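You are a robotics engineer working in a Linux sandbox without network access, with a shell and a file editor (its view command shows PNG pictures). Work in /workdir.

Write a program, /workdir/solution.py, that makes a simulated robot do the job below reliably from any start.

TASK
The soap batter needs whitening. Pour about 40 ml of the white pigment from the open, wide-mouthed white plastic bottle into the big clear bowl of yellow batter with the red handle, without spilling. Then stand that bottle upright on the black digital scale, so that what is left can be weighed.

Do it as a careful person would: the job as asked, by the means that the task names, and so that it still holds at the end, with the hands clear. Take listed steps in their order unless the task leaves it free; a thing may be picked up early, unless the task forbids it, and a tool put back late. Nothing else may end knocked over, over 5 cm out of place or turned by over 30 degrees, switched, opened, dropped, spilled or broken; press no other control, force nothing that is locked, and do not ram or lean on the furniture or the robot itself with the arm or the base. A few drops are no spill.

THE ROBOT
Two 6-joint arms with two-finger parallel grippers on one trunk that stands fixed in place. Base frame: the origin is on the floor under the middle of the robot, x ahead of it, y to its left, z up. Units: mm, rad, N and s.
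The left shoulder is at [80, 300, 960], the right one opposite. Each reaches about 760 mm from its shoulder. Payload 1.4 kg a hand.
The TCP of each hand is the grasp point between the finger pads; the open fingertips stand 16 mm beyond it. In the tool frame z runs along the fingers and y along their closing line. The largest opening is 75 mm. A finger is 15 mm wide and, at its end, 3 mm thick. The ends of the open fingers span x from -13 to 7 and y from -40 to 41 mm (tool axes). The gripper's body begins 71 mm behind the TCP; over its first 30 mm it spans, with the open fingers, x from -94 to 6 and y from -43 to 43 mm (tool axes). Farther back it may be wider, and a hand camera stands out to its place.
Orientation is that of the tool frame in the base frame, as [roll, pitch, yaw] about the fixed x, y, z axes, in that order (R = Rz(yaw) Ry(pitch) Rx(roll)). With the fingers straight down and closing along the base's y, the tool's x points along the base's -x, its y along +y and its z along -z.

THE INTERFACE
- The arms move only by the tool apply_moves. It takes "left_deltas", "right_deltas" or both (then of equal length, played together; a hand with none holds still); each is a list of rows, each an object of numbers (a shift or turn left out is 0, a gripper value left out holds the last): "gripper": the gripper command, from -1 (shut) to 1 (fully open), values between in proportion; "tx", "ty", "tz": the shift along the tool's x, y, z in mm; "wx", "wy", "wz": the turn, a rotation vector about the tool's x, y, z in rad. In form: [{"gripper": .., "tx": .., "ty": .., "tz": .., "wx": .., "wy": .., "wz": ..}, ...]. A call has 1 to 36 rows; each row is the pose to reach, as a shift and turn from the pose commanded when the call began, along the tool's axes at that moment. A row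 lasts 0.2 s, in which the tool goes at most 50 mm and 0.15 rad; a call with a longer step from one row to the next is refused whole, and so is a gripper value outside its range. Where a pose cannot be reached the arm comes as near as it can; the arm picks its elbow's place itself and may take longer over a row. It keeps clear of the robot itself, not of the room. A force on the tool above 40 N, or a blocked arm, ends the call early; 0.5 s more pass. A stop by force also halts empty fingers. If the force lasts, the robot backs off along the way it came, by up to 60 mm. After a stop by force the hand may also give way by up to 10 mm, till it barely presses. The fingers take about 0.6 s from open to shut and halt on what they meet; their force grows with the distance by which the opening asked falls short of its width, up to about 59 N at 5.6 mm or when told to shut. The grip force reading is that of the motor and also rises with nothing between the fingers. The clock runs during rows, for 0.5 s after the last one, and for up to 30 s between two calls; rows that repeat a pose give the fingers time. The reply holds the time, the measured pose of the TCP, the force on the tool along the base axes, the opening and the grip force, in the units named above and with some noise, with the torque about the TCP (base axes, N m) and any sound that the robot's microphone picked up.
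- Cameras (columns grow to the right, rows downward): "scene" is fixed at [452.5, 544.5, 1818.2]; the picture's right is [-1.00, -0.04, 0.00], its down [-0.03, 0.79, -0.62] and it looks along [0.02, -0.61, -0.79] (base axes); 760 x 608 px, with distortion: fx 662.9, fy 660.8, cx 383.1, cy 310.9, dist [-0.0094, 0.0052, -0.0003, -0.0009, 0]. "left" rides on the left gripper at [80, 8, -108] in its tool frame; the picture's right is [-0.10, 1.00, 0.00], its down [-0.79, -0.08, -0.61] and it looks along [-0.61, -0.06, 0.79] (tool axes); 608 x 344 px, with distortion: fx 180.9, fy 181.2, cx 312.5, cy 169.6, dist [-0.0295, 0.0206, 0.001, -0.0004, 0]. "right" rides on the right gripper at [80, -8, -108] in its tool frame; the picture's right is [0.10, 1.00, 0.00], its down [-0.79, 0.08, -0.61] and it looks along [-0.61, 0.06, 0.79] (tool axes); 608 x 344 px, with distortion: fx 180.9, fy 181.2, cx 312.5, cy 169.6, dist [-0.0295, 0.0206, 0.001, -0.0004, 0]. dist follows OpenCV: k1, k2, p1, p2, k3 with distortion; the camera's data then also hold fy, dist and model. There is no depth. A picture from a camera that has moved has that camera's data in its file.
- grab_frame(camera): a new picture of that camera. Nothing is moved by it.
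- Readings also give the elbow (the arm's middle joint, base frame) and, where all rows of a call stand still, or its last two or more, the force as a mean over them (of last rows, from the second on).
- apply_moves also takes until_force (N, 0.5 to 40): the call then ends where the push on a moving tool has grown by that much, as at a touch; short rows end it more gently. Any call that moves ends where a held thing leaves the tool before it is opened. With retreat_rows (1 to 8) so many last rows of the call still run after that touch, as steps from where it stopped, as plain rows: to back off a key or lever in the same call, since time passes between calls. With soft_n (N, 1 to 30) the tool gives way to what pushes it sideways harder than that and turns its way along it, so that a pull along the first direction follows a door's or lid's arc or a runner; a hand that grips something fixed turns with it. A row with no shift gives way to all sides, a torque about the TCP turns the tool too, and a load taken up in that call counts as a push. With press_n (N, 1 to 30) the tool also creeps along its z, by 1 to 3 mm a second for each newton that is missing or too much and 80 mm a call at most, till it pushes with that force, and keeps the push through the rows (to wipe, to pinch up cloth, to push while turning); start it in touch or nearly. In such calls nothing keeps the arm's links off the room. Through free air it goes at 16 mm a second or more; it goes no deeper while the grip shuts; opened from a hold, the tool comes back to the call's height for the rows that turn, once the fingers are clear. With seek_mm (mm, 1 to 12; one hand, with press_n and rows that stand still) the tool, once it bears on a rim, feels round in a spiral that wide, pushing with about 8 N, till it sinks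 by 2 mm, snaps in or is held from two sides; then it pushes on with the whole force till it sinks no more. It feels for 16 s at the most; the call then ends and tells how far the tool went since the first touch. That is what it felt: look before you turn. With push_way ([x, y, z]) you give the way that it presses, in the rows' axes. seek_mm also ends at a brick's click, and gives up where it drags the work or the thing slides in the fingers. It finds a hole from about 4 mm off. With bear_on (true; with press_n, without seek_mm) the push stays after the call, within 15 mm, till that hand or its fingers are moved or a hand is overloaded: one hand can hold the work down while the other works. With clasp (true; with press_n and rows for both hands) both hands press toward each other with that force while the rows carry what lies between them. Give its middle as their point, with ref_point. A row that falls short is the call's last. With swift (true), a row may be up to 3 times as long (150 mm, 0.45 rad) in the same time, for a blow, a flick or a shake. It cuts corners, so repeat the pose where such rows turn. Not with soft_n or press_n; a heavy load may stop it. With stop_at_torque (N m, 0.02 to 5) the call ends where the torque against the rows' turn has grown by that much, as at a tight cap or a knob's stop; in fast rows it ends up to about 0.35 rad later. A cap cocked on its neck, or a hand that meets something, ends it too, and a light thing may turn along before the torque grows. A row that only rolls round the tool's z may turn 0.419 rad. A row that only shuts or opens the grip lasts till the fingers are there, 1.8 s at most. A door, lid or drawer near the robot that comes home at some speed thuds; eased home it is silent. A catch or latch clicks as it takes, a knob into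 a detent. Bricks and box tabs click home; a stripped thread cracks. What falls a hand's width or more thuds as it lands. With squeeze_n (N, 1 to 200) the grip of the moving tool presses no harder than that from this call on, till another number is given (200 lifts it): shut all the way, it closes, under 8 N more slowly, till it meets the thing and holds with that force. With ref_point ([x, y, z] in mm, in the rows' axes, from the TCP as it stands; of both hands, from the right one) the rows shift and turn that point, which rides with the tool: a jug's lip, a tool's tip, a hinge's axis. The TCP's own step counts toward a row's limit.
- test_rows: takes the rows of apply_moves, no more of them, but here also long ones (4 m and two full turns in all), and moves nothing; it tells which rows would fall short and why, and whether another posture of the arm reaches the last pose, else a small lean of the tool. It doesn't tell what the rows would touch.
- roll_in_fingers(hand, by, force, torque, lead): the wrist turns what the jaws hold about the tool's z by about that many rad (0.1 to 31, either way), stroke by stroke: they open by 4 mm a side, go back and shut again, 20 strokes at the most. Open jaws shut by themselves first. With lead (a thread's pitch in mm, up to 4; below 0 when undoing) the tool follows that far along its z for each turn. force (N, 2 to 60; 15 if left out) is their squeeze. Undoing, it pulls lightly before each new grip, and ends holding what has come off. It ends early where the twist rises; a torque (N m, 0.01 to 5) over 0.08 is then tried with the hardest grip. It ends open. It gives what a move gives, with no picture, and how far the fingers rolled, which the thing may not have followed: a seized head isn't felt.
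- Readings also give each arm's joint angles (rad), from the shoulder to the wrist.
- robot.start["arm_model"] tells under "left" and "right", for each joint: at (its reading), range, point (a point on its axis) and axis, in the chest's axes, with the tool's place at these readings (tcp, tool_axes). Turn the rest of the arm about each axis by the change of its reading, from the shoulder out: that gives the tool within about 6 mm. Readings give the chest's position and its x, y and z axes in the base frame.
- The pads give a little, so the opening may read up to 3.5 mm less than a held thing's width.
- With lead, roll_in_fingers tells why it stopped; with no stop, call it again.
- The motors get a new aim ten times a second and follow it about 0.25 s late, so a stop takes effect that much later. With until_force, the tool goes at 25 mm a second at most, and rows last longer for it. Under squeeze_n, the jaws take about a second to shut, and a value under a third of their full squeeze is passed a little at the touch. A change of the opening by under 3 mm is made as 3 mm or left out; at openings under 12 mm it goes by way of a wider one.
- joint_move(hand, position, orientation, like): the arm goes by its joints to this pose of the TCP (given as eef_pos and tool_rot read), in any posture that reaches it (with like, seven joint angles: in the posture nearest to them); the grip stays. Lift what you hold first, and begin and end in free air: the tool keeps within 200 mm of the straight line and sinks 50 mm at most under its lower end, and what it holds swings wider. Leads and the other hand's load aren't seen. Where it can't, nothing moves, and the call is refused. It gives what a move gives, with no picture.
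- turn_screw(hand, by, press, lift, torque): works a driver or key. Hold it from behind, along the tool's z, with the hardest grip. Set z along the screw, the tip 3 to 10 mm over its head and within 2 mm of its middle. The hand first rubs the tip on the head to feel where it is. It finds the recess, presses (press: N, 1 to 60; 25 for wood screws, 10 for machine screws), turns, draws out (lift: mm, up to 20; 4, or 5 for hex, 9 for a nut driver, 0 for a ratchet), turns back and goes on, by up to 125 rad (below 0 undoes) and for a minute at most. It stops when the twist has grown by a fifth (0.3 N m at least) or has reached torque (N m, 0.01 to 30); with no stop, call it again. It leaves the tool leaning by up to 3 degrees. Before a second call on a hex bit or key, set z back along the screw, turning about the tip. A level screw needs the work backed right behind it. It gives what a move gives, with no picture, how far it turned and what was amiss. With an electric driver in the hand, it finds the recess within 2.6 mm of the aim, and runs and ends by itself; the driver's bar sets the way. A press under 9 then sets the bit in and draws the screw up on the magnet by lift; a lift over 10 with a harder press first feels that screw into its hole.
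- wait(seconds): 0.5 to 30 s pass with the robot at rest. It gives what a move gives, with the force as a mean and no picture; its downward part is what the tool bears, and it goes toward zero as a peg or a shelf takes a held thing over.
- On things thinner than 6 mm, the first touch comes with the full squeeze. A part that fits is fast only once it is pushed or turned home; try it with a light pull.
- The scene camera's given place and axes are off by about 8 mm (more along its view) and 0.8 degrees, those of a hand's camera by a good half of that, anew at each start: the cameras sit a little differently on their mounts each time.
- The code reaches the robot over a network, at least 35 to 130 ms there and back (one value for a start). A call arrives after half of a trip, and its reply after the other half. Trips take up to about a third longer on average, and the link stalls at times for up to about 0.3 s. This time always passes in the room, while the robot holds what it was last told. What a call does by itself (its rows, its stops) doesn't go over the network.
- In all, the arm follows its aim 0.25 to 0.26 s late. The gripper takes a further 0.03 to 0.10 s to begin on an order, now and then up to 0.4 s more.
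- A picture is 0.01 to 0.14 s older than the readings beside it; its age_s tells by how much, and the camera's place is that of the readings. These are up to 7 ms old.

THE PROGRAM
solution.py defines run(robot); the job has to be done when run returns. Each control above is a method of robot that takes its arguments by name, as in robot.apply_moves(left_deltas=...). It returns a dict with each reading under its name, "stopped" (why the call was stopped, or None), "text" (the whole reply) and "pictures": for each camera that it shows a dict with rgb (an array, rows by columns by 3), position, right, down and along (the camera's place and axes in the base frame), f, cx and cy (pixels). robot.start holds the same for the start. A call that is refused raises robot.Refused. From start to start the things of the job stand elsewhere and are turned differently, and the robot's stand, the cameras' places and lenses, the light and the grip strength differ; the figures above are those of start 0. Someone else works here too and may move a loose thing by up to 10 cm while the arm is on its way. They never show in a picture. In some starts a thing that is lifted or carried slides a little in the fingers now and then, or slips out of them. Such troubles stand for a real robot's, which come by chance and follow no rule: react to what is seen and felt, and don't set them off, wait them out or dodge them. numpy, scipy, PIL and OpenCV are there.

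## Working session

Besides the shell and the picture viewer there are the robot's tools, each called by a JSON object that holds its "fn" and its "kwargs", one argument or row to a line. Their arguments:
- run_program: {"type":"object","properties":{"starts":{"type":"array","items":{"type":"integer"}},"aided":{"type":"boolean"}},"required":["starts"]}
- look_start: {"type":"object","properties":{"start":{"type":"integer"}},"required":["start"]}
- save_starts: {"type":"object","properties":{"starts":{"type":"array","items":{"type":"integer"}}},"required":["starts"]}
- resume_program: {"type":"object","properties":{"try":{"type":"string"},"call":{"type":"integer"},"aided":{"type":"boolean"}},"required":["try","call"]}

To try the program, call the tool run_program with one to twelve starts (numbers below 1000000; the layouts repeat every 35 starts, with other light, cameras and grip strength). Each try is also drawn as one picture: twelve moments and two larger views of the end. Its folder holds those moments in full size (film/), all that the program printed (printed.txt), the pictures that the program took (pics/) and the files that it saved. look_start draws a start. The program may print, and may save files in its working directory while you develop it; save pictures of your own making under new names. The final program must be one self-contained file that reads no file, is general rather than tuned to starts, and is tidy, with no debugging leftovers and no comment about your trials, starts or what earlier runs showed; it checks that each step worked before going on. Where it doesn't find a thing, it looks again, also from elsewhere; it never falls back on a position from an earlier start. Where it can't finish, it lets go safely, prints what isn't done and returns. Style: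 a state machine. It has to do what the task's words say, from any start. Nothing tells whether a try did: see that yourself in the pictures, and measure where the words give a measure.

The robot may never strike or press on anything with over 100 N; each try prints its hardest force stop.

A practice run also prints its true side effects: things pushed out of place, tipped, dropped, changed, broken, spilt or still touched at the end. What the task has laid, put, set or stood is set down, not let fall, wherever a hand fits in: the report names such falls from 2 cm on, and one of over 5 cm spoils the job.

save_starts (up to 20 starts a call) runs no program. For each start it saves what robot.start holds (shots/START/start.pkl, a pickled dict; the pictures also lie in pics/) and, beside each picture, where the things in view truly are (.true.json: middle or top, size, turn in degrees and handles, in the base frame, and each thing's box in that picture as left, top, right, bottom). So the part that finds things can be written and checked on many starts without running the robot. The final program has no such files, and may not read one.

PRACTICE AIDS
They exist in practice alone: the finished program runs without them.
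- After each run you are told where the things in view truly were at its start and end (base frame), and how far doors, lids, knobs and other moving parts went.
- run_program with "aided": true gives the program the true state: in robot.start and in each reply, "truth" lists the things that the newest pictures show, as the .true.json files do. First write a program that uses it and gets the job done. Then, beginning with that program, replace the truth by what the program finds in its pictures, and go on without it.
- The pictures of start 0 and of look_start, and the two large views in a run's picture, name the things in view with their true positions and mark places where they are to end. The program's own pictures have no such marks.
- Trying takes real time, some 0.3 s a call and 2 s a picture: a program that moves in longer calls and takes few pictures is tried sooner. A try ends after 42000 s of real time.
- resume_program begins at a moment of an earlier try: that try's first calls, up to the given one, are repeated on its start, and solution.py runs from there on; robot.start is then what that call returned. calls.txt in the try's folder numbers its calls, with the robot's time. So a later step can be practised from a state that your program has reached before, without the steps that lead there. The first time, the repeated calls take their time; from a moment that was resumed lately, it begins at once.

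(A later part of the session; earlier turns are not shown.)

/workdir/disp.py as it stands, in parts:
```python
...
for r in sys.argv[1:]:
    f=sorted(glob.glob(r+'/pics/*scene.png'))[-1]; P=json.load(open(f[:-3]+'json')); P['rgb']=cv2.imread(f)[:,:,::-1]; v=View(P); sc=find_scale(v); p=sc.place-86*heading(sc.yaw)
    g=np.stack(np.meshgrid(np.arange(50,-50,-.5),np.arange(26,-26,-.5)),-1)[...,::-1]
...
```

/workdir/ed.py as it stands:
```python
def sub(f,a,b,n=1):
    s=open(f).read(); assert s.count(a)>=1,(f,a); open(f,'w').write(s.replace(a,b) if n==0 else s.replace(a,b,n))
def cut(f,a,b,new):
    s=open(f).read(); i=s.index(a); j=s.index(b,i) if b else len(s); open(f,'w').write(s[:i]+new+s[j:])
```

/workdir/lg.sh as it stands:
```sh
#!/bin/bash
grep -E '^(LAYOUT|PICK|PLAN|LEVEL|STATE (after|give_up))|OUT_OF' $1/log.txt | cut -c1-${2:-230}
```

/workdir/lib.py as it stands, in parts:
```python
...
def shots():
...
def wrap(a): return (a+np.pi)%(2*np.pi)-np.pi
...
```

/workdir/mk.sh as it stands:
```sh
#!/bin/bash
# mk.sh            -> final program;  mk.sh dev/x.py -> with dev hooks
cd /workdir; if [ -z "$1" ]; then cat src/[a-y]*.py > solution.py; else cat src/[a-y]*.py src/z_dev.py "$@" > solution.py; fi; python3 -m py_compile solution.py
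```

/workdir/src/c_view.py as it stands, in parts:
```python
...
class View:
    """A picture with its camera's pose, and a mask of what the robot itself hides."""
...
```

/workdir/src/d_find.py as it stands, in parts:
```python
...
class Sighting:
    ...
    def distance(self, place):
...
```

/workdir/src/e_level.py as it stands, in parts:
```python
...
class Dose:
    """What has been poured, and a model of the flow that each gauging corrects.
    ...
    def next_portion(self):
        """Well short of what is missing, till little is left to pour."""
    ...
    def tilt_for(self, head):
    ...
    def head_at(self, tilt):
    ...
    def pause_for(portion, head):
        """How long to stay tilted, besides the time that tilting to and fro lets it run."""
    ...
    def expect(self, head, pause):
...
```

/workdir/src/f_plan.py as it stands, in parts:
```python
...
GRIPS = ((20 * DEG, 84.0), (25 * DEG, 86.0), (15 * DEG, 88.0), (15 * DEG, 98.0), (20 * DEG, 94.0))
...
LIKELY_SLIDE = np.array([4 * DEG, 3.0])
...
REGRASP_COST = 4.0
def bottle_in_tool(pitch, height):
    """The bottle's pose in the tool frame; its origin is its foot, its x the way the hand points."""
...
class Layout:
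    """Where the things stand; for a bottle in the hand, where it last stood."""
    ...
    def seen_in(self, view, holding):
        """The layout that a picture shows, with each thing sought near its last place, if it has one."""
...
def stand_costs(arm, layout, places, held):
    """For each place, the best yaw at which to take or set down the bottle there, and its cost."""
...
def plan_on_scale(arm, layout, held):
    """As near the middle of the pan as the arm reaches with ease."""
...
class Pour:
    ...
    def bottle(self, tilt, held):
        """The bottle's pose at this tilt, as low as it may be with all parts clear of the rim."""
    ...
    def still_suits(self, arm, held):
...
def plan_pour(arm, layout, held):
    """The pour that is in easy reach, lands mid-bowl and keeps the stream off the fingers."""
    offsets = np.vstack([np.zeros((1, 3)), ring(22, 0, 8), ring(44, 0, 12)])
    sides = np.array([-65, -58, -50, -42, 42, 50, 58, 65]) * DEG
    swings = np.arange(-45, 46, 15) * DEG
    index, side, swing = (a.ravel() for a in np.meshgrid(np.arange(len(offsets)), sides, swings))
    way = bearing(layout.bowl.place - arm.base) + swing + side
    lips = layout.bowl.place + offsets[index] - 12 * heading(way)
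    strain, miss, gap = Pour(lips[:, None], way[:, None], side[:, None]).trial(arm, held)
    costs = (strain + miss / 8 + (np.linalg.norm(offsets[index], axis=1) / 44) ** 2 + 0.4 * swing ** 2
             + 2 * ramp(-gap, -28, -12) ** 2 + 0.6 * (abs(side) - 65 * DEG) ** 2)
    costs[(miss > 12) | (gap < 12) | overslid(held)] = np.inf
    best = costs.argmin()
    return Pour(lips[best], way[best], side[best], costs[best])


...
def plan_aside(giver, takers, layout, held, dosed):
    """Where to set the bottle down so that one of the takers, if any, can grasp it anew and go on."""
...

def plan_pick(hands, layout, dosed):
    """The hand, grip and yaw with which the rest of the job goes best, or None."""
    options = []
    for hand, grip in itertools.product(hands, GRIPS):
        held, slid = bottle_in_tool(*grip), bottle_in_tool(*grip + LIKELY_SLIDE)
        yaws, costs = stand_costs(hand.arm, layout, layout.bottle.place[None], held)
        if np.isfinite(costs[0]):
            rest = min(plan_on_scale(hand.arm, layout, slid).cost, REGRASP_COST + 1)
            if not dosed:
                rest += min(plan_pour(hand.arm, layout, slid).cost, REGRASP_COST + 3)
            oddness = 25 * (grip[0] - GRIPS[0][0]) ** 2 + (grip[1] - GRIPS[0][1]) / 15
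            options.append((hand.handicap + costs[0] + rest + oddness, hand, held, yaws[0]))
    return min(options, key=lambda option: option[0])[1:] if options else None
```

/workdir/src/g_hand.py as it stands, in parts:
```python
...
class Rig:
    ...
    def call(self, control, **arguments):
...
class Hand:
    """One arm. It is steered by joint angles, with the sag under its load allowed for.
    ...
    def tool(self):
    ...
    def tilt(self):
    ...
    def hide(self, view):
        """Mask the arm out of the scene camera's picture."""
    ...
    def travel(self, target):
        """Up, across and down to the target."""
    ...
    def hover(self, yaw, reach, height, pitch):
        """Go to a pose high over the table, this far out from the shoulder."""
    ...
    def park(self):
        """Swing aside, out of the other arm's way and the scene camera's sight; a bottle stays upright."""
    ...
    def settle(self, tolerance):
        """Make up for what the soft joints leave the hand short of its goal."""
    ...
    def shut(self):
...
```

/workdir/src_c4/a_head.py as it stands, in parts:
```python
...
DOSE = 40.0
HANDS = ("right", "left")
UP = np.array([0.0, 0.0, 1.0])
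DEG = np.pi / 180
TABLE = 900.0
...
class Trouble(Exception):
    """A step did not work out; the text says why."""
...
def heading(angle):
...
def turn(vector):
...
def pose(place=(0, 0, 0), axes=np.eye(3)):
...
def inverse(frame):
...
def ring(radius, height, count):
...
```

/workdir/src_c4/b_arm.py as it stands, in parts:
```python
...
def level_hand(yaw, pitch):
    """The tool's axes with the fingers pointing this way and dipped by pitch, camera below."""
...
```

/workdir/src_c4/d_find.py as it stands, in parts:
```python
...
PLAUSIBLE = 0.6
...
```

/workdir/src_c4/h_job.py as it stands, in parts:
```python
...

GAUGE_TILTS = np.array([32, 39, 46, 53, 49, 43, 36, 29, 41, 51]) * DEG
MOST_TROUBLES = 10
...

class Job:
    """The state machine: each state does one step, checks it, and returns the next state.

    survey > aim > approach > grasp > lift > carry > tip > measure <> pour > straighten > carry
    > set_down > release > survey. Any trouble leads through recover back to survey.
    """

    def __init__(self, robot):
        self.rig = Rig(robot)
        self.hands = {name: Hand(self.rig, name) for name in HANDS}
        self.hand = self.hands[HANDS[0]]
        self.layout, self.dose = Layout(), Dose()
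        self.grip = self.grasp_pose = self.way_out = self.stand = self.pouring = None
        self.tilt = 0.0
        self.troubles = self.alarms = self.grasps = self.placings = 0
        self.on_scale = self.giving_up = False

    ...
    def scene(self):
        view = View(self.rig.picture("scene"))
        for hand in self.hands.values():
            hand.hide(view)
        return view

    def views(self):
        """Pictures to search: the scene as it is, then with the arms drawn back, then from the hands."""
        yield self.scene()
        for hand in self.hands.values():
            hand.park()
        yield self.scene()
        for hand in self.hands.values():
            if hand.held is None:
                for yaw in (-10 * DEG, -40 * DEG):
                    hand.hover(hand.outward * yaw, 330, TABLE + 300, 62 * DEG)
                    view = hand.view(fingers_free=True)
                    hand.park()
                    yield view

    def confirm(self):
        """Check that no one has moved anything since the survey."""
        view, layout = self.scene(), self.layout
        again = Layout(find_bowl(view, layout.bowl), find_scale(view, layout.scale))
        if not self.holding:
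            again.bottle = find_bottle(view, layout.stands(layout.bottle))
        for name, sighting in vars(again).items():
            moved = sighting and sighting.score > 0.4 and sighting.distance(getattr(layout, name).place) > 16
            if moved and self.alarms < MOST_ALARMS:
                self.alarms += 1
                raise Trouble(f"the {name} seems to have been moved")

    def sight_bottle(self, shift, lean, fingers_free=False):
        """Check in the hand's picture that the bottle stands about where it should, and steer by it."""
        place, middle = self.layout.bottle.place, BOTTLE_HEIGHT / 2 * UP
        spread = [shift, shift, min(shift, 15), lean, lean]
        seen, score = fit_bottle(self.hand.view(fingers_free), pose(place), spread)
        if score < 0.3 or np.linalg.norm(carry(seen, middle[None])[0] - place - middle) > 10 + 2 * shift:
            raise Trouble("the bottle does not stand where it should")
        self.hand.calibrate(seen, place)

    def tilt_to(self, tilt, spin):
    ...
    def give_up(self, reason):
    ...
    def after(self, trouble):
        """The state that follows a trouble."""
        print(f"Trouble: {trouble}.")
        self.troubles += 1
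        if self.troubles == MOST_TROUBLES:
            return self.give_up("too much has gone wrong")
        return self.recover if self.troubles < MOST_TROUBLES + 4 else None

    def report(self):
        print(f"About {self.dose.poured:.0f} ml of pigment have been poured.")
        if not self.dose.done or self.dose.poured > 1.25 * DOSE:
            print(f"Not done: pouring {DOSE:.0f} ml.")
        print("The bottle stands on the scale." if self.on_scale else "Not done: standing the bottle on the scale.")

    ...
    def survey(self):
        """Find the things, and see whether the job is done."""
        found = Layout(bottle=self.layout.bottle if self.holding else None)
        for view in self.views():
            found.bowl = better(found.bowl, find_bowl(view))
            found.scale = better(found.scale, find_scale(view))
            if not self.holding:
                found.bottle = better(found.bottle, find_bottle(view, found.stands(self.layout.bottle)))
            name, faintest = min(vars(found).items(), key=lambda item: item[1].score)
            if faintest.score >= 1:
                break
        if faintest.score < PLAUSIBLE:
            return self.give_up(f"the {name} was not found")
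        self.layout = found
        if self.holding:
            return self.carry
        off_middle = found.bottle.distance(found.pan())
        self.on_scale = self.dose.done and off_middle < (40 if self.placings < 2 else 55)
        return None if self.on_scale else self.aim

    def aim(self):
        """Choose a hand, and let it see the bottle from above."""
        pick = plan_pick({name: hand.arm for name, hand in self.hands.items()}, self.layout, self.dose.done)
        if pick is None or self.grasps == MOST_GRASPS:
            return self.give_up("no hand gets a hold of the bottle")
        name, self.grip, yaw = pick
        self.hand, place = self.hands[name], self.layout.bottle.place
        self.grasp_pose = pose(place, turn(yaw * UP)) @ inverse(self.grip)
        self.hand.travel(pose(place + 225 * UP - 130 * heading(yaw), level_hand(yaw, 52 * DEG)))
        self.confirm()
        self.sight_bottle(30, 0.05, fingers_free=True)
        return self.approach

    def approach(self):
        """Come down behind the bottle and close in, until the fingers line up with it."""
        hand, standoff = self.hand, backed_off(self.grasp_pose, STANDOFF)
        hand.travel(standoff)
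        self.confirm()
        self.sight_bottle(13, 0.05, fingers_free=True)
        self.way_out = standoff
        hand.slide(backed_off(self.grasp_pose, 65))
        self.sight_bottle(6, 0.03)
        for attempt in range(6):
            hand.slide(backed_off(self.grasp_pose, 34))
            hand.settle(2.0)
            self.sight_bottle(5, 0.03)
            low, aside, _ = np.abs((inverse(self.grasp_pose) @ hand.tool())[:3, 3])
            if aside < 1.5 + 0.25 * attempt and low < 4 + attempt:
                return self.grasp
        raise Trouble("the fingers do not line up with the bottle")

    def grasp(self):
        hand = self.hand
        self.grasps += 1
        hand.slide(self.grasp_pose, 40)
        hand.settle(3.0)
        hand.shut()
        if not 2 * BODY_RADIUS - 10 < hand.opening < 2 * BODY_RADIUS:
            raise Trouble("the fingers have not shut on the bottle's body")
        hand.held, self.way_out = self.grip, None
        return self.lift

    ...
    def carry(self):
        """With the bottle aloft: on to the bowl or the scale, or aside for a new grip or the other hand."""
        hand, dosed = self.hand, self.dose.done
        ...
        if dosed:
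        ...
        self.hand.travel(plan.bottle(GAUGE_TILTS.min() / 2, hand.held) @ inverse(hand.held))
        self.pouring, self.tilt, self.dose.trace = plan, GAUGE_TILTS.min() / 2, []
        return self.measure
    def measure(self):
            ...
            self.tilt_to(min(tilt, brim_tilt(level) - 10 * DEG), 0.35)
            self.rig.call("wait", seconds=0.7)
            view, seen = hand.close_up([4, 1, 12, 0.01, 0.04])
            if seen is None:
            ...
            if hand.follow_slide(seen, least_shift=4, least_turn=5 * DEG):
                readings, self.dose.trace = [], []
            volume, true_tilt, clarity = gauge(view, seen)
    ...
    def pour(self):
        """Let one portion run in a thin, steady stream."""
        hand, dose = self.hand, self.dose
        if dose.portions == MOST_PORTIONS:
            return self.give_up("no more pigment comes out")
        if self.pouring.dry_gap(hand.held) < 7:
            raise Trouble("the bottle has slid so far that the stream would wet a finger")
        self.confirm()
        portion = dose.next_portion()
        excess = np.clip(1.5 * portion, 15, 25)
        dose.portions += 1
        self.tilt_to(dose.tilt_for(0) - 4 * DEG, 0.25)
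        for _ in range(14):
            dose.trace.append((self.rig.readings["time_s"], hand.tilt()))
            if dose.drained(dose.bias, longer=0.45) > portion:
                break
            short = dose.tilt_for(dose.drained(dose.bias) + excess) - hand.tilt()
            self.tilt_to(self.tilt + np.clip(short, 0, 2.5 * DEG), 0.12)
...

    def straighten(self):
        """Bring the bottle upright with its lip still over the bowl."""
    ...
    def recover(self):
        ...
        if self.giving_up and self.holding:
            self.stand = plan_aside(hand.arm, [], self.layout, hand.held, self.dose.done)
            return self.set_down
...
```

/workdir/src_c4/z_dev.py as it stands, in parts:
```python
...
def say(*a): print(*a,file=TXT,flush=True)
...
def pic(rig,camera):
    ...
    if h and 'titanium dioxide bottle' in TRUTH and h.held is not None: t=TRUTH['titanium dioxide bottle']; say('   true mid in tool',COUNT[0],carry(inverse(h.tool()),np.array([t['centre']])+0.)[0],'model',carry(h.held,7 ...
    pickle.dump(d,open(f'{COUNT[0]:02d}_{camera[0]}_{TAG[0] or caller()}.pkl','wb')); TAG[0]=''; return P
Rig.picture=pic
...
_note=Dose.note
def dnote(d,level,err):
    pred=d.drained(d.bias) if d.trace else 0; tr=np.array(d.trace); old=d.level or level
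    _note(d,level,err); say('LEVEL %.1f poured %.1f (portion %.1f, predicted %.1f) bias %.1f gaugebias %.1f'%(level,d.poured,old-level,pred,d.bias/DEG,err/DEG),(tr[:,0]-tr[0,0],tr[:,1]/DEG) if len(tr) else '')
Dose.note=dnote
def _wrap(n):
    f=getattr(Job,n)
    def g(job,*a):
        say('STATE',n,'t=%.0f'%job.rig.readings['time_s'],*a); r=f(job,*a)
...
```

```bash
cd /workdir; python3 - <<'E'
from ed import *
f='src/f_plan.py'
sub(f,'ring(22, 0, 8), ring(44, 0, 12)])','ring(22, 0, 8), ring(44, 0, 12), ring(60, 0, 16)])')
cut(f,'def plan_pick',None,'''def plan_pick(hands, layout, dosed):
    """The hand, grip and yaw with which the rest of the job goes best, or None."""
    choices, rests, options = list(itertools.product(hands, GRIPS)), [], []
    for hand, grip in choices:
        slid = bottle_in_tool(*grip + LIKELY_SLIDE)
        to_scale = plan_on_scale(hand.arm, layout, slid).cost
        rests.append(to_scale if dosed else plan_pour(hand.arm, layout, slid).cost + min(to_scale, REGRASP_COST))
    for (hand, grip), rest in zip(choices, np.minimum(rests, min(*rests, 10) + REGRASP_COST + 1)):
        yaws, costs = stand_costs(hand.arm, layout, layout.bottle.place[None], bottle_in_tool(*grip))
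        oddness = 25 * (grip[0] - GRIPS[0][0]) ** 2 + (grip[1] - GRIPS[0][1]) / 15
        options.append((costs[0] + hand.handicap + rest + oddness, hand, bottle_in_tool(*grip), yaws[0]))
    cost, *pick = min(options, key=lambda option: option[0])
    return pick if np.isfinite(cost) else None


''')
f='src/h_job.py'
cut(f,'GAUGE_TILTS =','class Job','''GAUGE_TILTS = np.array([32, 39, 46, 52, 49, 43, 36, 29, 41, 51]) * DEG
MOST_TROUBLES = 12
MOST_ALARMS = 5
MOST_GRASPS = 8


''')
sub(f,'carry > tip > measure','carry > measure')
sub(f,'''        self.hands = {name: Hand(self.rig, name) for name in HANDS}
        self.hand = self.hands[HANDS[0]]''','''        self.hands = [Hand(self.rig, name) for name in HANDS]
        self.hand = self.hands[0]''')
sub(f,'self.hands.values()','self.hands',0)
sub(f,'''                for yaw in (-10 * DEG, -40 * DEG):
                    hand.hover(hand.outward * yaw, 330, TABLE + 300, 62 * DEG)''','''                for yaw in (-10 * DEG, -35 * DEG):
                    hand.hover(hand.outward * yaw, 370, TABLE + 260, 72 * DEG)''')
cut(f,'        view, layout = self.scene(), self.layout','    def sight_bottle','''        for name, sighting in vars(self.layout.seen_in(self.scene(), self.holding)).items():
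            moved = sighting.score > PLAUSIBLE + 0.1 and sighting.distance(getattr(self.layout, name).place) > 16
            if moved and self.alarms < MOST_ALARMS:
                self.alarms += 1
                raise Trouble(f"the {name} seems to have been moved")

    def choose_grasp(self):
        """Settle the hand, the grip and the way in; tells whether any will do."""
        pick = plan_pick(self.hands, self.layout, self.dose.done)
        if pick:
            self.hand, self.grip, self.yaw = pick
            self.grasp_pose = pose(self.layout.bottle.place, turn(self.yaw * UP)) @ inverse(self.grip)
        return pick is not None and self.grasps < MOST_GRASPS

''')
sub(f,'self.tilt = 0.0\n','self.yaw = self.tilt = 0.0\n')
sub(f,'''        self.troubles += 1
''','''        self.troubles += 1
        self.hand.handicap += 0.3
''')
sub(f,'if not self.dose.done or self.dose.poured > 1.25 * DOSE:','if abs(self.dose.poured - DOSE) > 0.2 * DOSE:')
cut(f,'        found = Layout(bottle=self.layout.bottle','            if faintest.score >= 1','''        found = Layout()
        for view in self.views():
            seen = self.layout.seen_in(view, self.holding)
            found = Layout(*map(better, vars(found).values(), vars(seen).values()))
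            name, faintest = min(vars(found).items(), key=lambda item: item[1].score)
''')
cut(f,'    def aim(self)','    def approach','''    def aim(self):
        """Choose a hand and let it see the bottle from above, which also shows how far it reaches."""
        if not self.choose_grasp():
            return self.give_up("no hand gets a hold of the bottle")
        hand, place = self.hand, self.layout.bottle.place
        for other in self.hands:
            if other is not hand:
                other.park()
        hand.travel(pose(place + 225 * UP - 130 * heading(self.yaw), level_hand(self.yaw, 52 * DEG)))
        self.confirm()
        self.sight_bottle(30, 0.05, fingers_free=True)
        hand.handicap -= 1
        stays = self.choose_grasp() and self.hand is hand
        hand.handicap += 1 if stays else 2
        return self.approach if stays else self.aim

''')
sub(f,'''        hand.settle(3.0)
        hand.shut()
''','''        hand.settle(3.0)
        if (inverse(self.grasp_pose) @ hand.tool())[2, 3] < -8:
            raise Trouble("the fingers do not reach round the bottle")
        hand.shut()
''')
sub(f,'''            arms = [other.arm for other in self.hands]
            self.stand = plan_aside(hand.arm, arms, self.layout, hand.held, dosed)
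''','''            hand.handicap += 1
            self.stand = plan_aside(hand, self.hands, self.layout, hand.held, dosed)
''')
sub(f,'self.pouring, self.tilt, self.dose.trace = plan, GAUGE_TILTS.min() / 2, []','self.pouring, self.tilt, self.dose.expected = plan, GAUGE_TILTS.min() / 2, None')
sub(f,'''            self.rig.call("wait", seconds=0.7)
''','')
sub(f,'readings, self.dose.trace = [], []','readings, self.dose.expected = [], None')
cut(f,'        hand, dose = self.hand, self.dose\n        if dose.portions','    def straighten','''        hand, dose = self.hand, self.dose
        if not self.pouring.still_suits(hand.arm, hand.held):
            return self.straighten
        self.confirm()
        portion = dose.next_portion()
        self.tilt_to(dose.tilt_for(0) - 3 * DEG, 0.3)
        self.tilt_to(dose.tilt_for(12 + 1.2 * portion) + self.tilt - hand.tilt(), 0.15)
        head, began = dose.head_at(hand.tilt()), self.rig.readings["time_s"]
        pause = dose.pause_for(portion, head)
        if pause > 0.3:
            self.rig.call("wait", seconds=max(float(pause), 0.5))
        dose.expect(head, self.rig.readings["time_s"] - began)
        return self.measure

''')
sub(f,'plan_aside(hand.arm, [], ','plan_aside(hand, [], ')
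f='src/z_dev.py'
cut(f,'def dnote','Dose.note=dnote','''def dnote(d,level,err):
    pred=d.expected or 0; old=d.level or level
    _note(d,level,err); say('LEVEL %.1f poured %.1f (portion %.1f, predicted %.1f) extra %.1f gaugebias %.1f'%(level,d.poured,old-level,pred,d.extra_head,err/DEG),'pitch %.0f'%(np.arcsin(-inverse(JOB[0].hand.held)[2,2])/DEG))
_expect=Dose.expect
def dexp(d,head,pause): say('POUR want %.1f head %.1f pause %.2f tilt %.1f extra %.1f'%(d.next_portion(),head,pause,JOB[0].hand.tilt()/DEG,d.extra_head)); _expect(d,head,pause)
Dose.expect=dexp
''')
sub(f,'{COUNT[0]:02d}','{COUNT[0]:03d}',0)
sub('lg.sh','LEVEL|','LEVEL|POUR|')
E
python3 t_plan.py; cat > t_scene2.py <<'E'
exec(open('lib.py').read())
from types import SimpleNamespace as NS
from multiprocessing import Pool
def one(a):
    n,S,T=a; rig=NS(readings=S); v=View(S['pictures']['scene'])
    for h in HANDS: Hand(rig,h).hide(v)
    L=Layout().seen_in(v,False); e={k:getattr(L,k).place[:2]-T[k][0][:2] for k in T}; m=e['bottle']
    return n,L.bowl.score,L.scale.score,L.bottle.score,np.linalg.norm(m),np.linalg.norm(e['bowl']-m),np.linalg.norm(e['scale']-m),wrap(L.bowl.yaw-T['bowl'][1])/DEG,wrap(L.scale.yaw-T['scale'][1])/DEG
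with Pool(2) as P: R=np.array(P.map(one,list(shots())))
print('n bowl scale bottle | err rel_bowl rel_scale yawb yaws')
for q in (0,5,50,95,100): print(q,np.percentile(abs(R),q,axis=0)[1:])
print(R[(R[:,1:4].min(1)<0.95)|(R[:,5:7].max(1)>16)|(abs(R[:,7])>20)|(abs(R[:,8])>10)])
E
export OMP_NUM_THREADS=1 OPENBLAS_NUM_THREADS=1; time python3 t_scene2.py
```

```text
0 L15/88 sw20 c0.9 pour(s65 off44 gap24 c1.8) scale(off0 c0.0) 0.8s
1 R20/84 sw-25 c0.1 pour(s-50 off0 gap30 c0.1) scale(off0 c0.4) 0.8s
2 R20/84 sw0 c0.0 pour(s-58 off0 gap25 c0.1) scale(off24 c3.0) 1.0s
3 R15/88 sw-45 c3.7 pour(s-65 off44 gap24 c1.5) scale(off0 c0.2) 0.7s
4 R20/84 sw0 c0.0 pour(s58 off0 gap25 c0.1) scale(off0 c0.0) 0.7s
5 R15/88 sw-5 c0.5 pour(s65 off0 gap24 c0.3) scale(off16 c1.6) 0.8s
6 R20/84 sw-5 c0.2 pour(s58 off22 gap25 c0.7) relay([508.  80.] c4.0) L20/84 sw0 c0.0 scale(off0 c0.0) 2.5s
7 R15/88 sw-15 c1.4 pour(s-58 off0 gap28 c0.0) relay([508. -16.] c4.0) L20/84 sw0 c0.0 scale(off0 c0.0) 2.4s
8 R20/84 sw0 c0.0 pour(s-58 off0 gap25 c0.2) scale(off0 c0.0) 0.8s
9 R15/88 sw0 c0.5 pour(s-65 off44 gap24 c1.8) relay([524.  32.] c4.0) L20/84 sw0 c0.0 scale(off0 c0.0) 1.9s
10 R20/94 sw-45 c1.1 pour(s-50 off0 gap28 c0.1) scale(off0 c0.5) 0.8s
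11 R20/84 sw0 c0.0 pour(s-50 off0 gap30 c0.1) scale(off0 c0.0) 0.7s
12 R15/88 sw-5 c0.5 pour(s-65 off0 gap24 c0.2) scale(off16 c1.6) 0.8s
13 R20/84 sw0 c0.0 pour(s-58 off0 gap25 c0.2) scale(off0 c0.4) 0.7s
14 R15/88 sw0 c0.5 pour(s65 off22 gap24 c0.5) scale(off0 c0.2) 0.8s
15 R15/88 sw0 c0.5 pour(s65 off0 gap24 c0.2) scale(off16 c1.6) 0.7s
16 R15/88 sw0 c0.5 pour(s-65 off0 gap24 c0.1) relay([460.  80.] c4.0) L20/84 sw0 c0.0 scale(off0 c0.0) 2.8s
17 R15/88 sw0 c0.5 pour(s-58 off0 gap28 c0.1) scale(off8 c0.9) 0.7s
18 R15/88 sw0 c0.5 pour(s65 off22 gap24 c0.5) relay([476.  64.] c4.0) L20/84 sw0 c0.0 scale(off0 c0.0) 1.5s
19 R20/84 sw-25 c0.1 pour(s-58 off0 gap25 c0.4) scale(off0 c0.4) 0.8s
n bowl scale bottle | err rel_bowl rel_scale yawb yaws
0 [1.11 0.79 0.67 1.41 0.64 0.   0.   0.  ]
5 [1.31 1.35 1.1  4.1  3.04 1.   0.   0.  ]
50 [ 1.63  2.3   1.44 14.18  8.96  5.    2.    0.  ]
95 [ 1.78  2.7   1.76 28.91 18.65 12.38  5.    5.  ]
100 [ 1.8   2.81  1.89 43.6  32.7  16.55 10.    5.  ]
[[  1.     1.56   0.79   1.68  10.77  17.16   2.     2.     0.  ]
 [  2.     1.49   2.12   0.67  22.47   1.46   7.28   0.    -5.  ]
 [ 13.     1.42   2.19   1.26   4.12  17.61   3.61   4.    -5.  ]
 [ 14.     1.32   1.49   1.3   11.18  18.64   6.71  -2.     0.  ]
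 [ 40.     1.47   2.04   1.54  30.07  18.36   2.     0.     0.  ]
 [ 73.     1.47   2.56   1.57   7.81  17.34   5.39  -2.     0.  ]
 [ 79.     1.31   2.3    1.68  28.84  21.97   4.     5.     0.  ]
 [ 81.     1.37   2.41   1.06   2.    22.43  10.2   -7.     5.  ]
 [108.     1.33   1.94   1.69  13.04  10.58  16.55  -2.     0.  ]
 [114.     1.44   1.78   1.32   3.61  17.71   2.24  -5.     0.  ]
 [115.     1.4    2.32   1.1   16.4   18.88   7.    -4.     5.  ]
 [116.     1.56   0.9    1.23  21.93  12.91   6.08  -2.     0.  ]
 [123.     1.6    2.02   1.26  27.46  32.7    1.41  -5.     0.  ]
 [145.     1.49   2.4    1.33  12.37  18.38   6.08   5.     0.  ]
 [155.     1.11   1.36   1.33  22.2   19.3    9.22  10.     0.  ]]
real	2m44.379s
user	4m14.463s
sys	0m36.771s
```

```bash
cd /workdir; ./mk.sh dev/none.py
```

```text
(no output)
```

{"fn": "run_program", "kwargs": {
  "starts": [35,36,41,42,37,39,2,116],
  "aided": true
}}

```text
start 35: the program ran to its end; ended at 337 s after 197 calls; force stops 0; side effects: none; picture: runs/022_start35/film.png
truly, at the start (base frame, mm): titanium dioxide bottle middle [618.0, 43.0, 975.0], turned 89.0 degrees; batter bowl middle [556.0, -149.0, 965.0], turned -174.0 degrees; digital scale pan top [618.0, 180.0, 918.0], turned -90.0 degrees; digital scale tare button middle [514.0, 125.0, 919.0], slid to -0.0 (shut 0.0, open 2.0); digital scale middle [600.0, 180.0, 909.0], turned -90.0 degrees; nozzle cap middle [600.0, -450.0, 926.0], turned -90.0 degrees
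truly, at the end (base frame, mm): titanium dioxide bottle middle [620.0, 168.0, 993.0], turned 64.0 degrees; batter bowl middle [556.0, -149.0, 965.0], turned -174.0 degrees; digital scale pan top [618.0, 180.0, 918.0], turned -90.0 degrees; digital scale tare button middle [514.0, 125.0, 919.0], slid to -0.0 (shut 0.0, open 2.0); digital scale middle [600.0, 180.0, 909.0], turned -90.0 degrees
truly, parts that move: digital scale tare button slides from 0 (shut) to 2 (open) mm: -0 at the start, -0 to -0 on the way, -0 at the end
Trouble: the left hand was stopped: stopped in row 7 (left hand): the held thing left the tool; the commanded pose is now the measured one.
About 45 ml of pigment have been poured.
The bottle stands on the scale.

start 36: the program ran to its end; ended at 145 s after 75 calls; force stops 0; side effects: none; picture: runs/022_start36/film.png
truly, at the start (base frame, mm): titanium dioxide bottle middle [550.0, -10.0, 975.0], turned -90.0 degrees; batter bowl middle [535.0, -229.0, 965.0], turned 158.0 degrees; digital scale pan top [568.0, 130.0, 918.0], turned -90.0 degrees; digital scale tare button middle [464.0, 75.0, 919.0], slid to -0.0 (shut 0.0, open 2.0); digital scale middle [550.0, 130.0, 909.0], turned -90.0 degrees; nozzle cap middle [550.0, -500.0, 926.0], turned -90.0 degrees
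truly, at the end (base frame, mm): titanium dioxide bottle middle [567.0, 113.0, 993.0], turned -64.0 degrees; batter bowl middle [535.0, -229.0, 965.0], turned 158.0 degrees; digital scale pan top [568.0, 130.0, 918.0], turned -90.0 degrees; digital scale tare button middle [464.0, 75.0, 919.0], slid to -0.0 (shut 0.0, open 2.0); digital scale middle [550.0, 130.0, 909.0], turned -90.0 degrees
truly, parts that move: digital scale tare button slides from 0 (shut) to 2 (open) mm: -0 at the start, -0 to -0 on the way, -0 at the end
About 40 ml of pigment have been poured.
The bottle stands on the scale.

start 41: the program ran to its end; ended at 230 s after 124 calls; force stops 0; side effects: none; picture: runs/022_start41/film.png
truly, at the start (base frame, mm): titanium dioxide bottle middle [600.0, 140.0, 975.0], turned -90.0 degrees; batter bowl middle [627.0, -112.0, 965.0], turned 166.0 degrees; digital scale pan top [618.0, 280.0, 918.0], turned -90.0 degrees; digital scale tare button middle [514.0, 225.0, 919.0], slid to -0.0 (shut 0.0, open 2.0); digital scale middle [600.0, 280.0, 909.0], turned -90.0 degrees; nozzle cap middle [600.0, -350.0, 926.0], turned -90.0 degrees
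truly, at the end (base frame, mm): titanium dioxide bottle middle [620.0, 273.0, 993.0], turned -55.0 degrees; batter bowl middle [627.0, -112.0, 965.0], turned 166.0 degrees; digital scale pan top [618.0, 280.0, 918.0], turned -90.0 degrees; digital scale tare button middle [514.0, 225.0, 919.0], slid to -0.0 (shut 0.0, open 2.0); digital scale middle [600.0, 280.0, 909.0], turned -90.0 degrees
truly, parts that move: digital scale tare button slides from 0 (shut) to 2 (open) mm: -0 at the start, -0 to -0 on the way, -0 at the end
About 42 ml of pigment have been poured.
The bottle stands on the scale.

start 42: the program ran to its end; ended at 221 s after 118 calls; force stops 0; side effects: none; picture: runs/022_start42/film.png
truly, at the start (base frame, mm): titanium dioxide bottle middle [707.0, 19.0, 975.0], turned -129.0 degrees; batter bowl middle [616.0, -209.0, 965.0], turned -162.0 degrees; digital scale pan top [618.0, 180.0, 918.0], turned -90.0 degrees; digital scale tare button middle [514.0, 125.0, 919.0], slid to -0.0 (shut 0.0, open 2.0); digital scale middle [600.0, 180.0, 909.0], turned -90.0 degrees; nozzle cap middle [600.0, -450.0, 926.0], turned -90.0 degrees
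truly, at the end (base frame, mm): titanium dioxide bottle middle [599.0, 161.0, 993.0], turned -141.0 degrees; batter bowl middle [616.0, -209.0, 965.0], turned -162.0 degrees; digital scale pan top [618.0, 180.0, 918.0], turned -90.0 degrees; digital scale tare button middle [514.0, 125.0, 919.0], slid to -0.0 (shut 0.0, open 2.0); digital scale middle [600.0, 180.0, 909.0], turned -90.0 degrees
truly, parts that move: digital scale tare button slides from 0 (shut) to 2 (open) mm: -0 at the start, -0 to -0 on the way, -0 at the end
About 39 ml of pigment have been poured.
The bottle stands on the scale.

start 37: the program ran to its end; ended at 150 s after 83 calls; force stops 0; side effects: none; picture: runs/022_start37/film.png
truly, at the start (base frame, mm): titanium dioxide bottle middle [470.0, 35.0, 975.0], turned 59.0 degrees; batter bowl middle [581.0, -203.0, 965.0], turned -70.0 degrees; digital scale pan top [568.0, 180.0, 918.0], turned -90.0 degrees; digital scale tare button middle [464.0, 125.0, 919.0], slid to -0.0 (shut 0.0, open 2.0); digital scale middle [550.0, 180.0, 909.0], turned -90.0 degrees; nozzle cap middle [550.0, -450.0, 926.0], turned -90.0 degrees
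truly, at the end (base frame, mm): titanium dioxide bottle middle [559.0, 165.0, 993.0], turned 62.0 degrees; batter bowl middle [581.0, -203.0, 965.0], turned -70.0 degrees; digital scale pan top [568.0, 180.0, 918.0], turned -90.0 degrees; digital scale tare button middle [464.0, 125.0, 919.0], slid to -0.0 (shut 0.0, open 2.0); digital scale middle [550.0, 180.0, 909.0], turned -90.0 degrees
truly, parts that move: digital scale tare button slides from 0 (shut) to 2 (open) mm: -0 at the start, -0 to -0 on the way, -0 at the end
About 38 ml of pigment have been poured.
The bottle stands on the scale.

start 39: the program ran to its end; ended at 144 s after 78 calls; force stops 0; side effects: none; picture: runs/022_start39/film.png
truly, at the start (base frame, mm): titanium dioxide bottle middle [550.0, -60.0, 975.0], turned -90.0 degrees; batter bowl middle [602.0, -313.0, 965.0], turned 108.0 degrees; digital scale pan top [568.0, 80.0, 918.0], turned -90.0 degrees; digital scale tare button middle [464.0, 25.0, 919.0], slid to -0.0 (shut 0.0, open 2.0); nozzle cap middle [550.0, -550.0, 926.0], turned -90.0 degrees; digital scale middle [550.0, 80.0, 909.0], turned -90.0 degrees
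truly, at the end (base frame, mm): titanium dioxide bottle middle [581.0, 82.0, 993.0], turned -69.0 degrees; batter bowl middle [602.0, -313.0, 965.0], turned 108.0 degrees; digital scale pan top [568.0, 80.0, 918.0], turned -90.0 degrees; digital scale tare button middle [464.0, 25.0, 919.0], slid to -0.0 (shut 0.0, open 2.0); digital scale middle [550.0, 80.0, 909.0], turned -90.0 degrees
truly, parts that move: digital scale tare button slides from 0 (shut) to 2 (open) mm: -0 at the start, -0 to -0 on the way, -0 at the end
About 46 ml of pigment have been poured.
The bottle stands on the scale.

start 2: the program ran to its end; ended at 777 s after 230 calls; force stops 0; side effects: none; picture: runs/022_start2/film.png
truly, at the start (base frame, mm): titanium dioxide bottle middle [470.0, 35.0, 975.0], turned 59.0 degrees; batter bowl middle [581.0, -203.0, 965.0], turned -70.0 degrees; digital scale pan top [568.0, 180.0, 918.0], turned -90.0 degrees; digital scale tare button middle [464.0, 125.0, 919.0], slid to -0.0 (shut 0.0, open 2.0); digital scale middle [550.0, 180.0, 909.0], turned -90.0 degrees; nozzle cap middle [550.0, -450.0, 926.0], turned -90.0 degrees
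truly, at the end (base frame, mm): titanium dioxide bottle middle [470.0, 35.0, 975.0], turned 59.0 degrees; batter bowl middle [581.0, -203.0, 965.0], turned -70.0 degrees; digital scale pan top [568.0, 180.0, 918.0], turned -90.0 degrees
truly, parts that move: digital scale tare button slides from 0 (shut) to 2 (open) mm: -0 at the start, -0 to -0 on the way, -0 at the end
Trouble: the bottle does not stand where it should.
Trouble: the bottle does not stand where it should.
Trouble: the bottle does not stand where it should.
Trouble: the bottle does not stand where it should.
Trouble: the bottle does not stand where it should.
Trouble: the bottle does not stand where it should.
Trouble: the bottle does not stand where it should.
Trouble: the bottle does not stand where it should.
Trouble: the bottle does not stand where it should.
Trouble: the bottle does not stand where it should.
Trouble: the bottle does not stand where it should.
Trouble: the bottle does not stand where it should.
Giving up: too much has gone wrong.
About 0 ml of pigment have been poured.
Not done: pouring 40 ml.
Not done: standing the bottle on the scale.

start 116: the program ran to its end; ended at 207 s after 96 calls; force stops 0; side effects: none; picture: runs/022_start116/film.png
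truly, at the start (base frame, mm): titanium dioxide bottle middle [550.0, -60.0, 975.0], turned -90.0 degrees; batter bowl middle [552.0, -313.0, 965.0], turned -173.0 degrees; digital scale pan top [568.0, 80.0, 918.0], turned -90.0 degrees; digital scale tare button middle [464.0, 25.0, 919.0], slid to -0.0 (shut 0.0, open 2.0); nozzle cap middle [550.0, -550.0, 926.0], turned -90.0 degrees; digital scale middle [550.0, 80.0, 909.0], turned -90.0 degrees
truly, at the end (base frame, mm): titanium dioxide bottle middle [564.0, 78.0, 993.0], turned -79.0 degrees; batter bowl middle [552.0, -313.0, 965.0], turned -173.0 degrees; digital scale pan top [568.0, 80.0, 918.0], turned -90.0 degrees; digital scale tare button middle [464.0, 25.0, 919.0], slid to -0.0 (shut 0.0, open 2.0); digital scale middle [550.0, 80.0, 909.0], turned -90.0 degrees
truly, parts that move: digital scale tare button slides from 0 (shut) to 2 (open) mm: -0 at the start, -0 to -0 on the way, -0 at the end
About 41 ml of pigment have been poured.
The bottle stands on the scale.
```

```bash
cd /workdir; for r in runs/022*; do echo == $r; ./lg.sh $r 150 | grep -v 'after' | head -24; done; sed -i 's/sc=find_scale(v)/sc=Layout().seen_in(v,False).scale/' disp.py; python3 disp.py runs/022_start{35,36,41,42,37,39,116} && echo ok
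```

```text
== runs/022_start116
LAYOUT bowl [ 532. -324. 1030.] 185 s1.57 scale [524.  72. 918.] 0 s1.61 bottle [530. -69. 900.] 0 s1.23
PICK right pitch 20 h 84 offset [-16.1 -14.2   6. ] skew [-1.4  4.3  0. ]
PLAN pitch 22 tcp [ 1.9 -0.2 96.3] side 50 cost 0.1
LEVEL 256.9 poured 0.0 (portion 0.0, predicted 0.0) extra 6.0 gaugebias -1.2 pitch 22
POUR want 27.2 head 44.1 pause 5.50 tilt 74.6 extra 6.0
LEVEL 215.8 poured 41.1 (portion 41.1, predicted 28.6) extra 18.5 gaugebias -0.9 pitch 22
PLAN pitch 22 tcp [ 1.1 -0.1 83.9] Stand(place=array([542.,  72., 918.]), yaw=np.float64(0.6516943624367623), cost=np.float64(0.0))
LAYOUT bowl [ 532. -324. 1030.] 185 s1.87 scale [524.  76. 918.] 0 s1.44 bottle [543.  74. 918.] 0 s1.62
== runs/022_start2
LAYOUT bowl [ 596. -196. 1030.] 290 s1.49 scale [564. 188. 918.] 355 s2.23 bottle [ 611. -457.  900.] 0 s0.75
LAYOUT bowl [ 596. -196. 1030.] 290 s1.80 scale [564. 188. 918.] 355 s2.51 bottle [ 611. -457.  900.] 0 s0.73
LAYOUT bowl [ 596. -196. 1030.] 290 s1.80 scale [564. 188. 918.] 355 s2.48 bottle [ 611. -457.  900.] 0 s0.73
LAYOUT bowl [ 596. -196. 1030.] 290 s1.80 scale [564. 188. 918.] 355 s2.51 bottle [ 611. -457.  900.] 0 s0.69
LAYOUT bowl [ 596. -196. 1030.] 290 s1.80 scale [564. 188. 918.] 355 s2.49 bottle [ 611. -457.  900.] 0 s0.76
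LAYOUT bowl [ 596. -196. 1030.] 290 s1.80 scale [564. 188. 918.] 355 s2.48 bottle [ 611. -457.  900.] 0 s0.74
LAYOUT bowl [ 596. -196. 1030.] 290 s1.80 scale [564. 188. 918.] 355 s2.50 bottle [ 610. -456.  900.] 0 s0.76
LAYOUT bowl [ 596. -196. 1030.] 290 s1.80 scale [564. 188. 918.] 355 s2.53 bottle [ 611. -457.  900.] 0 s0.71
LAYOUT bowl [ 596. -196. 1030.] 290 s1.80 scale [564. 188. 918.] 355 s2.53 bottle [ 610. -456.  900.] 0 s0.72
LAYOUT bowl [ 596. -196. 1030.] 290 s1.80 scale [564. 188. 918.] 355 s2.47 bottle [ 611. -457.  900.] 0 s0.72
LAYOUT bowl [ 596. -196. 1030.] 290 s1.80 scale [564. 188. 918.] 355 s2.48 bottle [ 610. -457.  900.] 0 s0.74
LAYOUT bowl [ 596. -196. 1030.] 290 s1.80 scale [564. 192. 918.] 355 s2.45 bottle [ 609. -456.  900.] 0 s0.71
STATE give_up t=769 too much has gone wrong
== runs/022_start35
LAYOUT bowl [ 552. -140. 1030.] 185 s1.77 scale [604. 184. 918.] 0 s2.31 bottle [624.  53. 900.] 0 s1.24
PICK left pitch 15 h 88 offset [ 3.5 20.3 -4.3] skew [ 1.8 -0.7  0. ]
PLAN pitch 16 tcp [  2.7   1.4 129.1] Stand(place=array([476.,  32., 900.]), yaw=np.float64(-0.68449056613005), cost=np.float64(4.595202281543083))
LAYOUT bowl [ 552. -140. 1030.] 185 s2.09 scale [604. 184. 918.] 0 s2.71 bottle [480.  24. 900.] 0 s1.27
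PICK left pitch 15 h 88 offset [ 7.8 17.4 -3.9] skew [2. 0. 0.]
LAYOUT bowl [ 552. -140. 1030.] 185 s2.09 scale [604. 184. 918.] 0 s2.73 bottle [483.  23. 900.] 0 s1.28
PICK left pitch 15 h 88 offset [ 7.1 19.3 -3.2] skew [ 1.9 -0.  -0. ]
PLAN pitch 23 tcp [-0.4  0.2 89.6] side -65 cost 4.3
LEVEL 260.7 poured 0.0 (portion 0.0, predicted 0.0) extra 6.0 gaugebias 0.9 pitch 17
POUR want 27.2 head 44.4 pause 5.50 tilt 72.2 extra 6.0
LEVEL 223.9 poured 36.8 (portion 36.8, predicted 0.0) extra 6.0 gaugebias 0.4 pitch 17
POUR want 3.2 head 18.4 pause 0.00 tilt 73.5 extra 6.0
LEVEL 258.0 poured 2.7 (portion -34.1, predicted 0.0) extra 6.0 gaugebias 2.2 pitch 21
POUR want 25.4 head 48.1 pause 4.20 tilt 71.4 extra 6.0
LEVEL 257.4 poured 3.3 (portion 0.6, predicted 0.0) extra 6.0 gaugebias 2.5 pitch 21
PLAN pitch 21 tcp [ 1.8 -0.3 93.4] side 65 cost 4.5
LEVEL 215.6 poured 45.1 (portion 41.9, predicted 0.0) extra 6.0 gaugebias -0.8 pitch 21
PLAN pitch 21 tcp [ 1.8 -0.3 93.6] Stand(place=array([622., 184., 918.]), yaw=np.float64(-0.22590174862171947), cost=np.float64(0.0))
LAYOUT bowl [ 552. -140. 1030.] 185 s2.09 scale [604. 184. 918.] 0 s2.59 bottle [624. 178. 918.] 0 s1.44
== runs/022_start36
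LAYOUT bowl [ 504. -244. 1030.] 160 s1.51 scale [524. 100. 918.] 355 s2.15 bottle [528. -28. 900.] 0 s1.45
PICK right pitch 20 h 84 offset [-26.1 -15.9   4.7] skew [1.3 0.2 0. ]
PLAN pitch 22 tcp [ 2.   0.3 86.5] side -58 cost 0.1
LEVEL 260.0 poured 0.0 (portion 0.0, predicted 0.0) extra 6.0 gaugebias 1.3 pitch 22
POUR want 27.2 head 40.8 pause 6.60 tilt 71.6 extra 6.0
LEVEL 228.8 poured 31.1 (portion 31.1, predicted 28.7) extra 8.5 gaugebias 1.5 pitch 22
POUR want 8.9 head 25.4 pause 2.10 tilt 72.5 extra 8.5
LEVEL 220.1 poured 39.8 (portion 8.7, predicted 10.3) extra 8.5 gaugebias 0.3 pitch 22
PLAN pitch 28 tcp [ 4.  -0.1 97.8] Stand(place=array([541.9,  98.4, 918. ]), yaw=np.float64(0.6854005233924607), cost=np.float64(0.3426340410204448))
LAYOUT bowl [ 504. -244. 1030.] 160 s2.04 scale [524. 104. 918.] 0 s2.35 bottle [549. 101. 918.] 0 s1.65
== runs/022_start37
LAYOUT bowl [ 576. -212. 1030.] 290 s1.49 scale [544. 176. 918.] 0 s1.93 bottle [458.  35. 900.] 0 s1.46
PICK right pitch 20 h 84 offset [-13.8  19.5   9.4] skew [-1.9 -1.1  0. ]
PLAN pitch 26 tcp [ 2.1  0.  89. ] side 58 cost 0.6
LEVEL 252.7 poured 0.0 (portion 0.0, predicted 0.0) extra 6.0 gaugebias 0.4 pitch 26
POUR want 27.2 head 41.3 pause 6.30 tilt 73.1 extra 6.0
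LEVEL 220.6 poured 32.1 (portion 32.1, predicted 28.5) extra 9.7 gaugebias 0.7 pitch 26
POUR want 7.9 head 26.0 pause 1.50 tilt 73.7 extra 9.7
LEVEL 214.7 poured 38.0 (portion 5.9, predicted 9.1) extra 9.7 gaugebias 1.6 pitch 26
PLAN pitch 27 tcp [ 2.2  0.  89.4] Stand(place=array([544.3, 159.8, 918. ]), yaw=np.float64(0.7407243445257847), cost=np.float64(3.25))
LAYOUT bowl [ 576. -212. 1030.] 290 s1.80 scale [552. 176. 918.] 0 s1.34 bottle [541. 166. 918.] 0 s1.71
== runs/022_start39
LAYOUT bowl [ 592. -312. 1030.] 105 s1.50 scale [544.  76. 918.] 0 s2.29 bottle [537. -65. 900.] 0 s1.78
PICK right pitch 20 h 84 offset [-9.1 -4.2  3.2] skew [-1.6  2.8  0. ]
PLAN pitch 23 tcp [ 2.8 -0.3 86.1] side 58 cost 0.4
LEVEL 256.7 poured 0.0 (portion 0.0, predicted 0.0) extra 6.0 gaugebias -1.1 pitch 23
POUR want 27.2 head 43.8 pause 5.60 tilt 74.7 extra 6.0
LEVEL 222.0 poured 34.8 (portion 34.8, predicted 28.7) extra 6.0 gaugebias -2.2 pitch 23
POUR want 5.2 head 17.4 pause 1.60 tilt 76.2 extra 6.0
LEVEL 210.8 poured 46.0 (portion 11.2, predicted 6.3) extra 10.9 gaugebias -2.6 pitch 23
PLAN pitch 27 tcp [ 6.3 -0.4 85.3] Stand(place=array([562.,  76., 918.]), yaw=np.float64(0.6386482912064416), cost=np.float64(0.06825508760716188))
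LAYOUT bowl [ 588. -312. 1030.] 105 s1.80 scale [552.  76. 918.] 0 s1.59 bottle [571.  78. 918.] 0 s1.52
== runs/022_start41
LAYOUT bowl [ 600.  -76. 1030.] 165 s1.54 scale [584. 300. 918.] 0 s2.21 bottle [585. 163. 900.] 0 s1.43
PICK right pitch 20 h 84 offset [0. 0. 0.] skew [0. 0. 0.]
PICK right pitch 20 h 84 offset [-14.6  28.2   8.4] skew [-3.8  0.7  0. ]
PLAN pitch 22 tcp [ 2.4 -0.1 87.5] side 65 cost 0.9
LEVEL 255.0 poured 0.0 (portion 0.0, predicted 0.0) extra 6.0 gaugebias 0.7 pitch 22
POUR want 27.2 head 47.6 pause 4.80 tilt 73.0 extra 6.0
LEVEL 223.9 poured 31.1 (portion 31.1, predicted 29.0) extra 8.1 gaugebias 0.3 pitch 22
POUR want 8.9 head 25.9 pause 2.00 tilt 74.1 extra 8.1
LEVEL 212.9 poured 42.1 (portion 11.0, predicted 10.3) extra 8.8 gaugebias 0.4 pitch 22
PLAN pitch 23 tcp [ 1.5 -0.1 86. ] Stand(place=array([492., 112., 900.]), yaw=np.float64(0.7145322404086226), cost=np.float64(5.0))
LAYOUT bowl [ 600.  -76. 1030.] 165 s1.88 scale [584. 300. 918.] 0 s2.79 bottle [500. 112. 900.] 0 s1.48
PICK left pitch 20 h 84 offset [-4.1 30.4 -5.5] skew [1.7 5.1 0. ]
PLAN pitch 22 tcp [-0.2 -0.2 83.4] Stand(place=array([602., 300., 918.]), yaw=np.float64(-0.04450014800962392), cost=np.float64(0.0))
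LAYOUT bowl [ 600.  -76. 1030.] 165 s1.86 scale [584. 300. 918.] 0 s2.53 bottle [603. 294. 918.] 0 s1.54
== runs/022_start42
LAYOUT bowl [ 620. -204. 1030.] 195 s1.25 scale [608. 180. 918.] 0 s2.53 bottle [717.  17. 900.] 0 s1.24
PICK left pitch 20 h 84 offset [10.1  1.4  6.2] skew [0.5 0.8 0. ]
PLAN pitch 23 tcp [ 1.8 -0.4 82.8] Stand(place=array([508.,   0., 900.]), yaw=np.float64(-0.594417236311833), cost=np.float64(4.55066863327454))
LAYOUT bowl [ 620. -204. 1030.] 195 s1.55 scale [608. 180. 918.] 0 s2.79 bottle [503.   6. 900.] 0 s1.25
PICK right pitch 15 h 88 offset [14.6  1.4  1.9] skew [0.  1.8 0. ]
PLAN pitch 16 tcp [ 2.2  0.2 89.7] side -58 cost 0.0
LEVEL 262.7 poured 0.0 (portion 0.0, predicted 0.0) extra 6.0 gaugebias -0.7 pitch 16
POUR want 27.2 head 43.3 pause 5.70 tilt 73.5 extra 6.0
LEVEL 228.0 poured 34.7 (portion 34.7, predicted 28.6) extra 12.1 gaugebias -0.4 pitch 16
POUR want 5.3 head 21.9 pause 1.20 tilt 73.8 extra 12.1
LEVEL 223.9 poured 38.8 (portion 4.2, predicted 7.0) extra 9.3 gaugebias -0.1 pitch 16
PLAN pitch 17 tcp [ 4.8  0.5 90.1] Stand(place=array([601.8, 159.1, 918. ]), yaw=np.float64(0.7989172577658116), cost=np.float64(4.599175516187626))
LAYOUT bowl [ 620. -204. 1030.] 195 s1.54 scale [608. 180. 918.] 0 s2.43 bottle [607. 158. 918.] 0 s1.49
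ok
```

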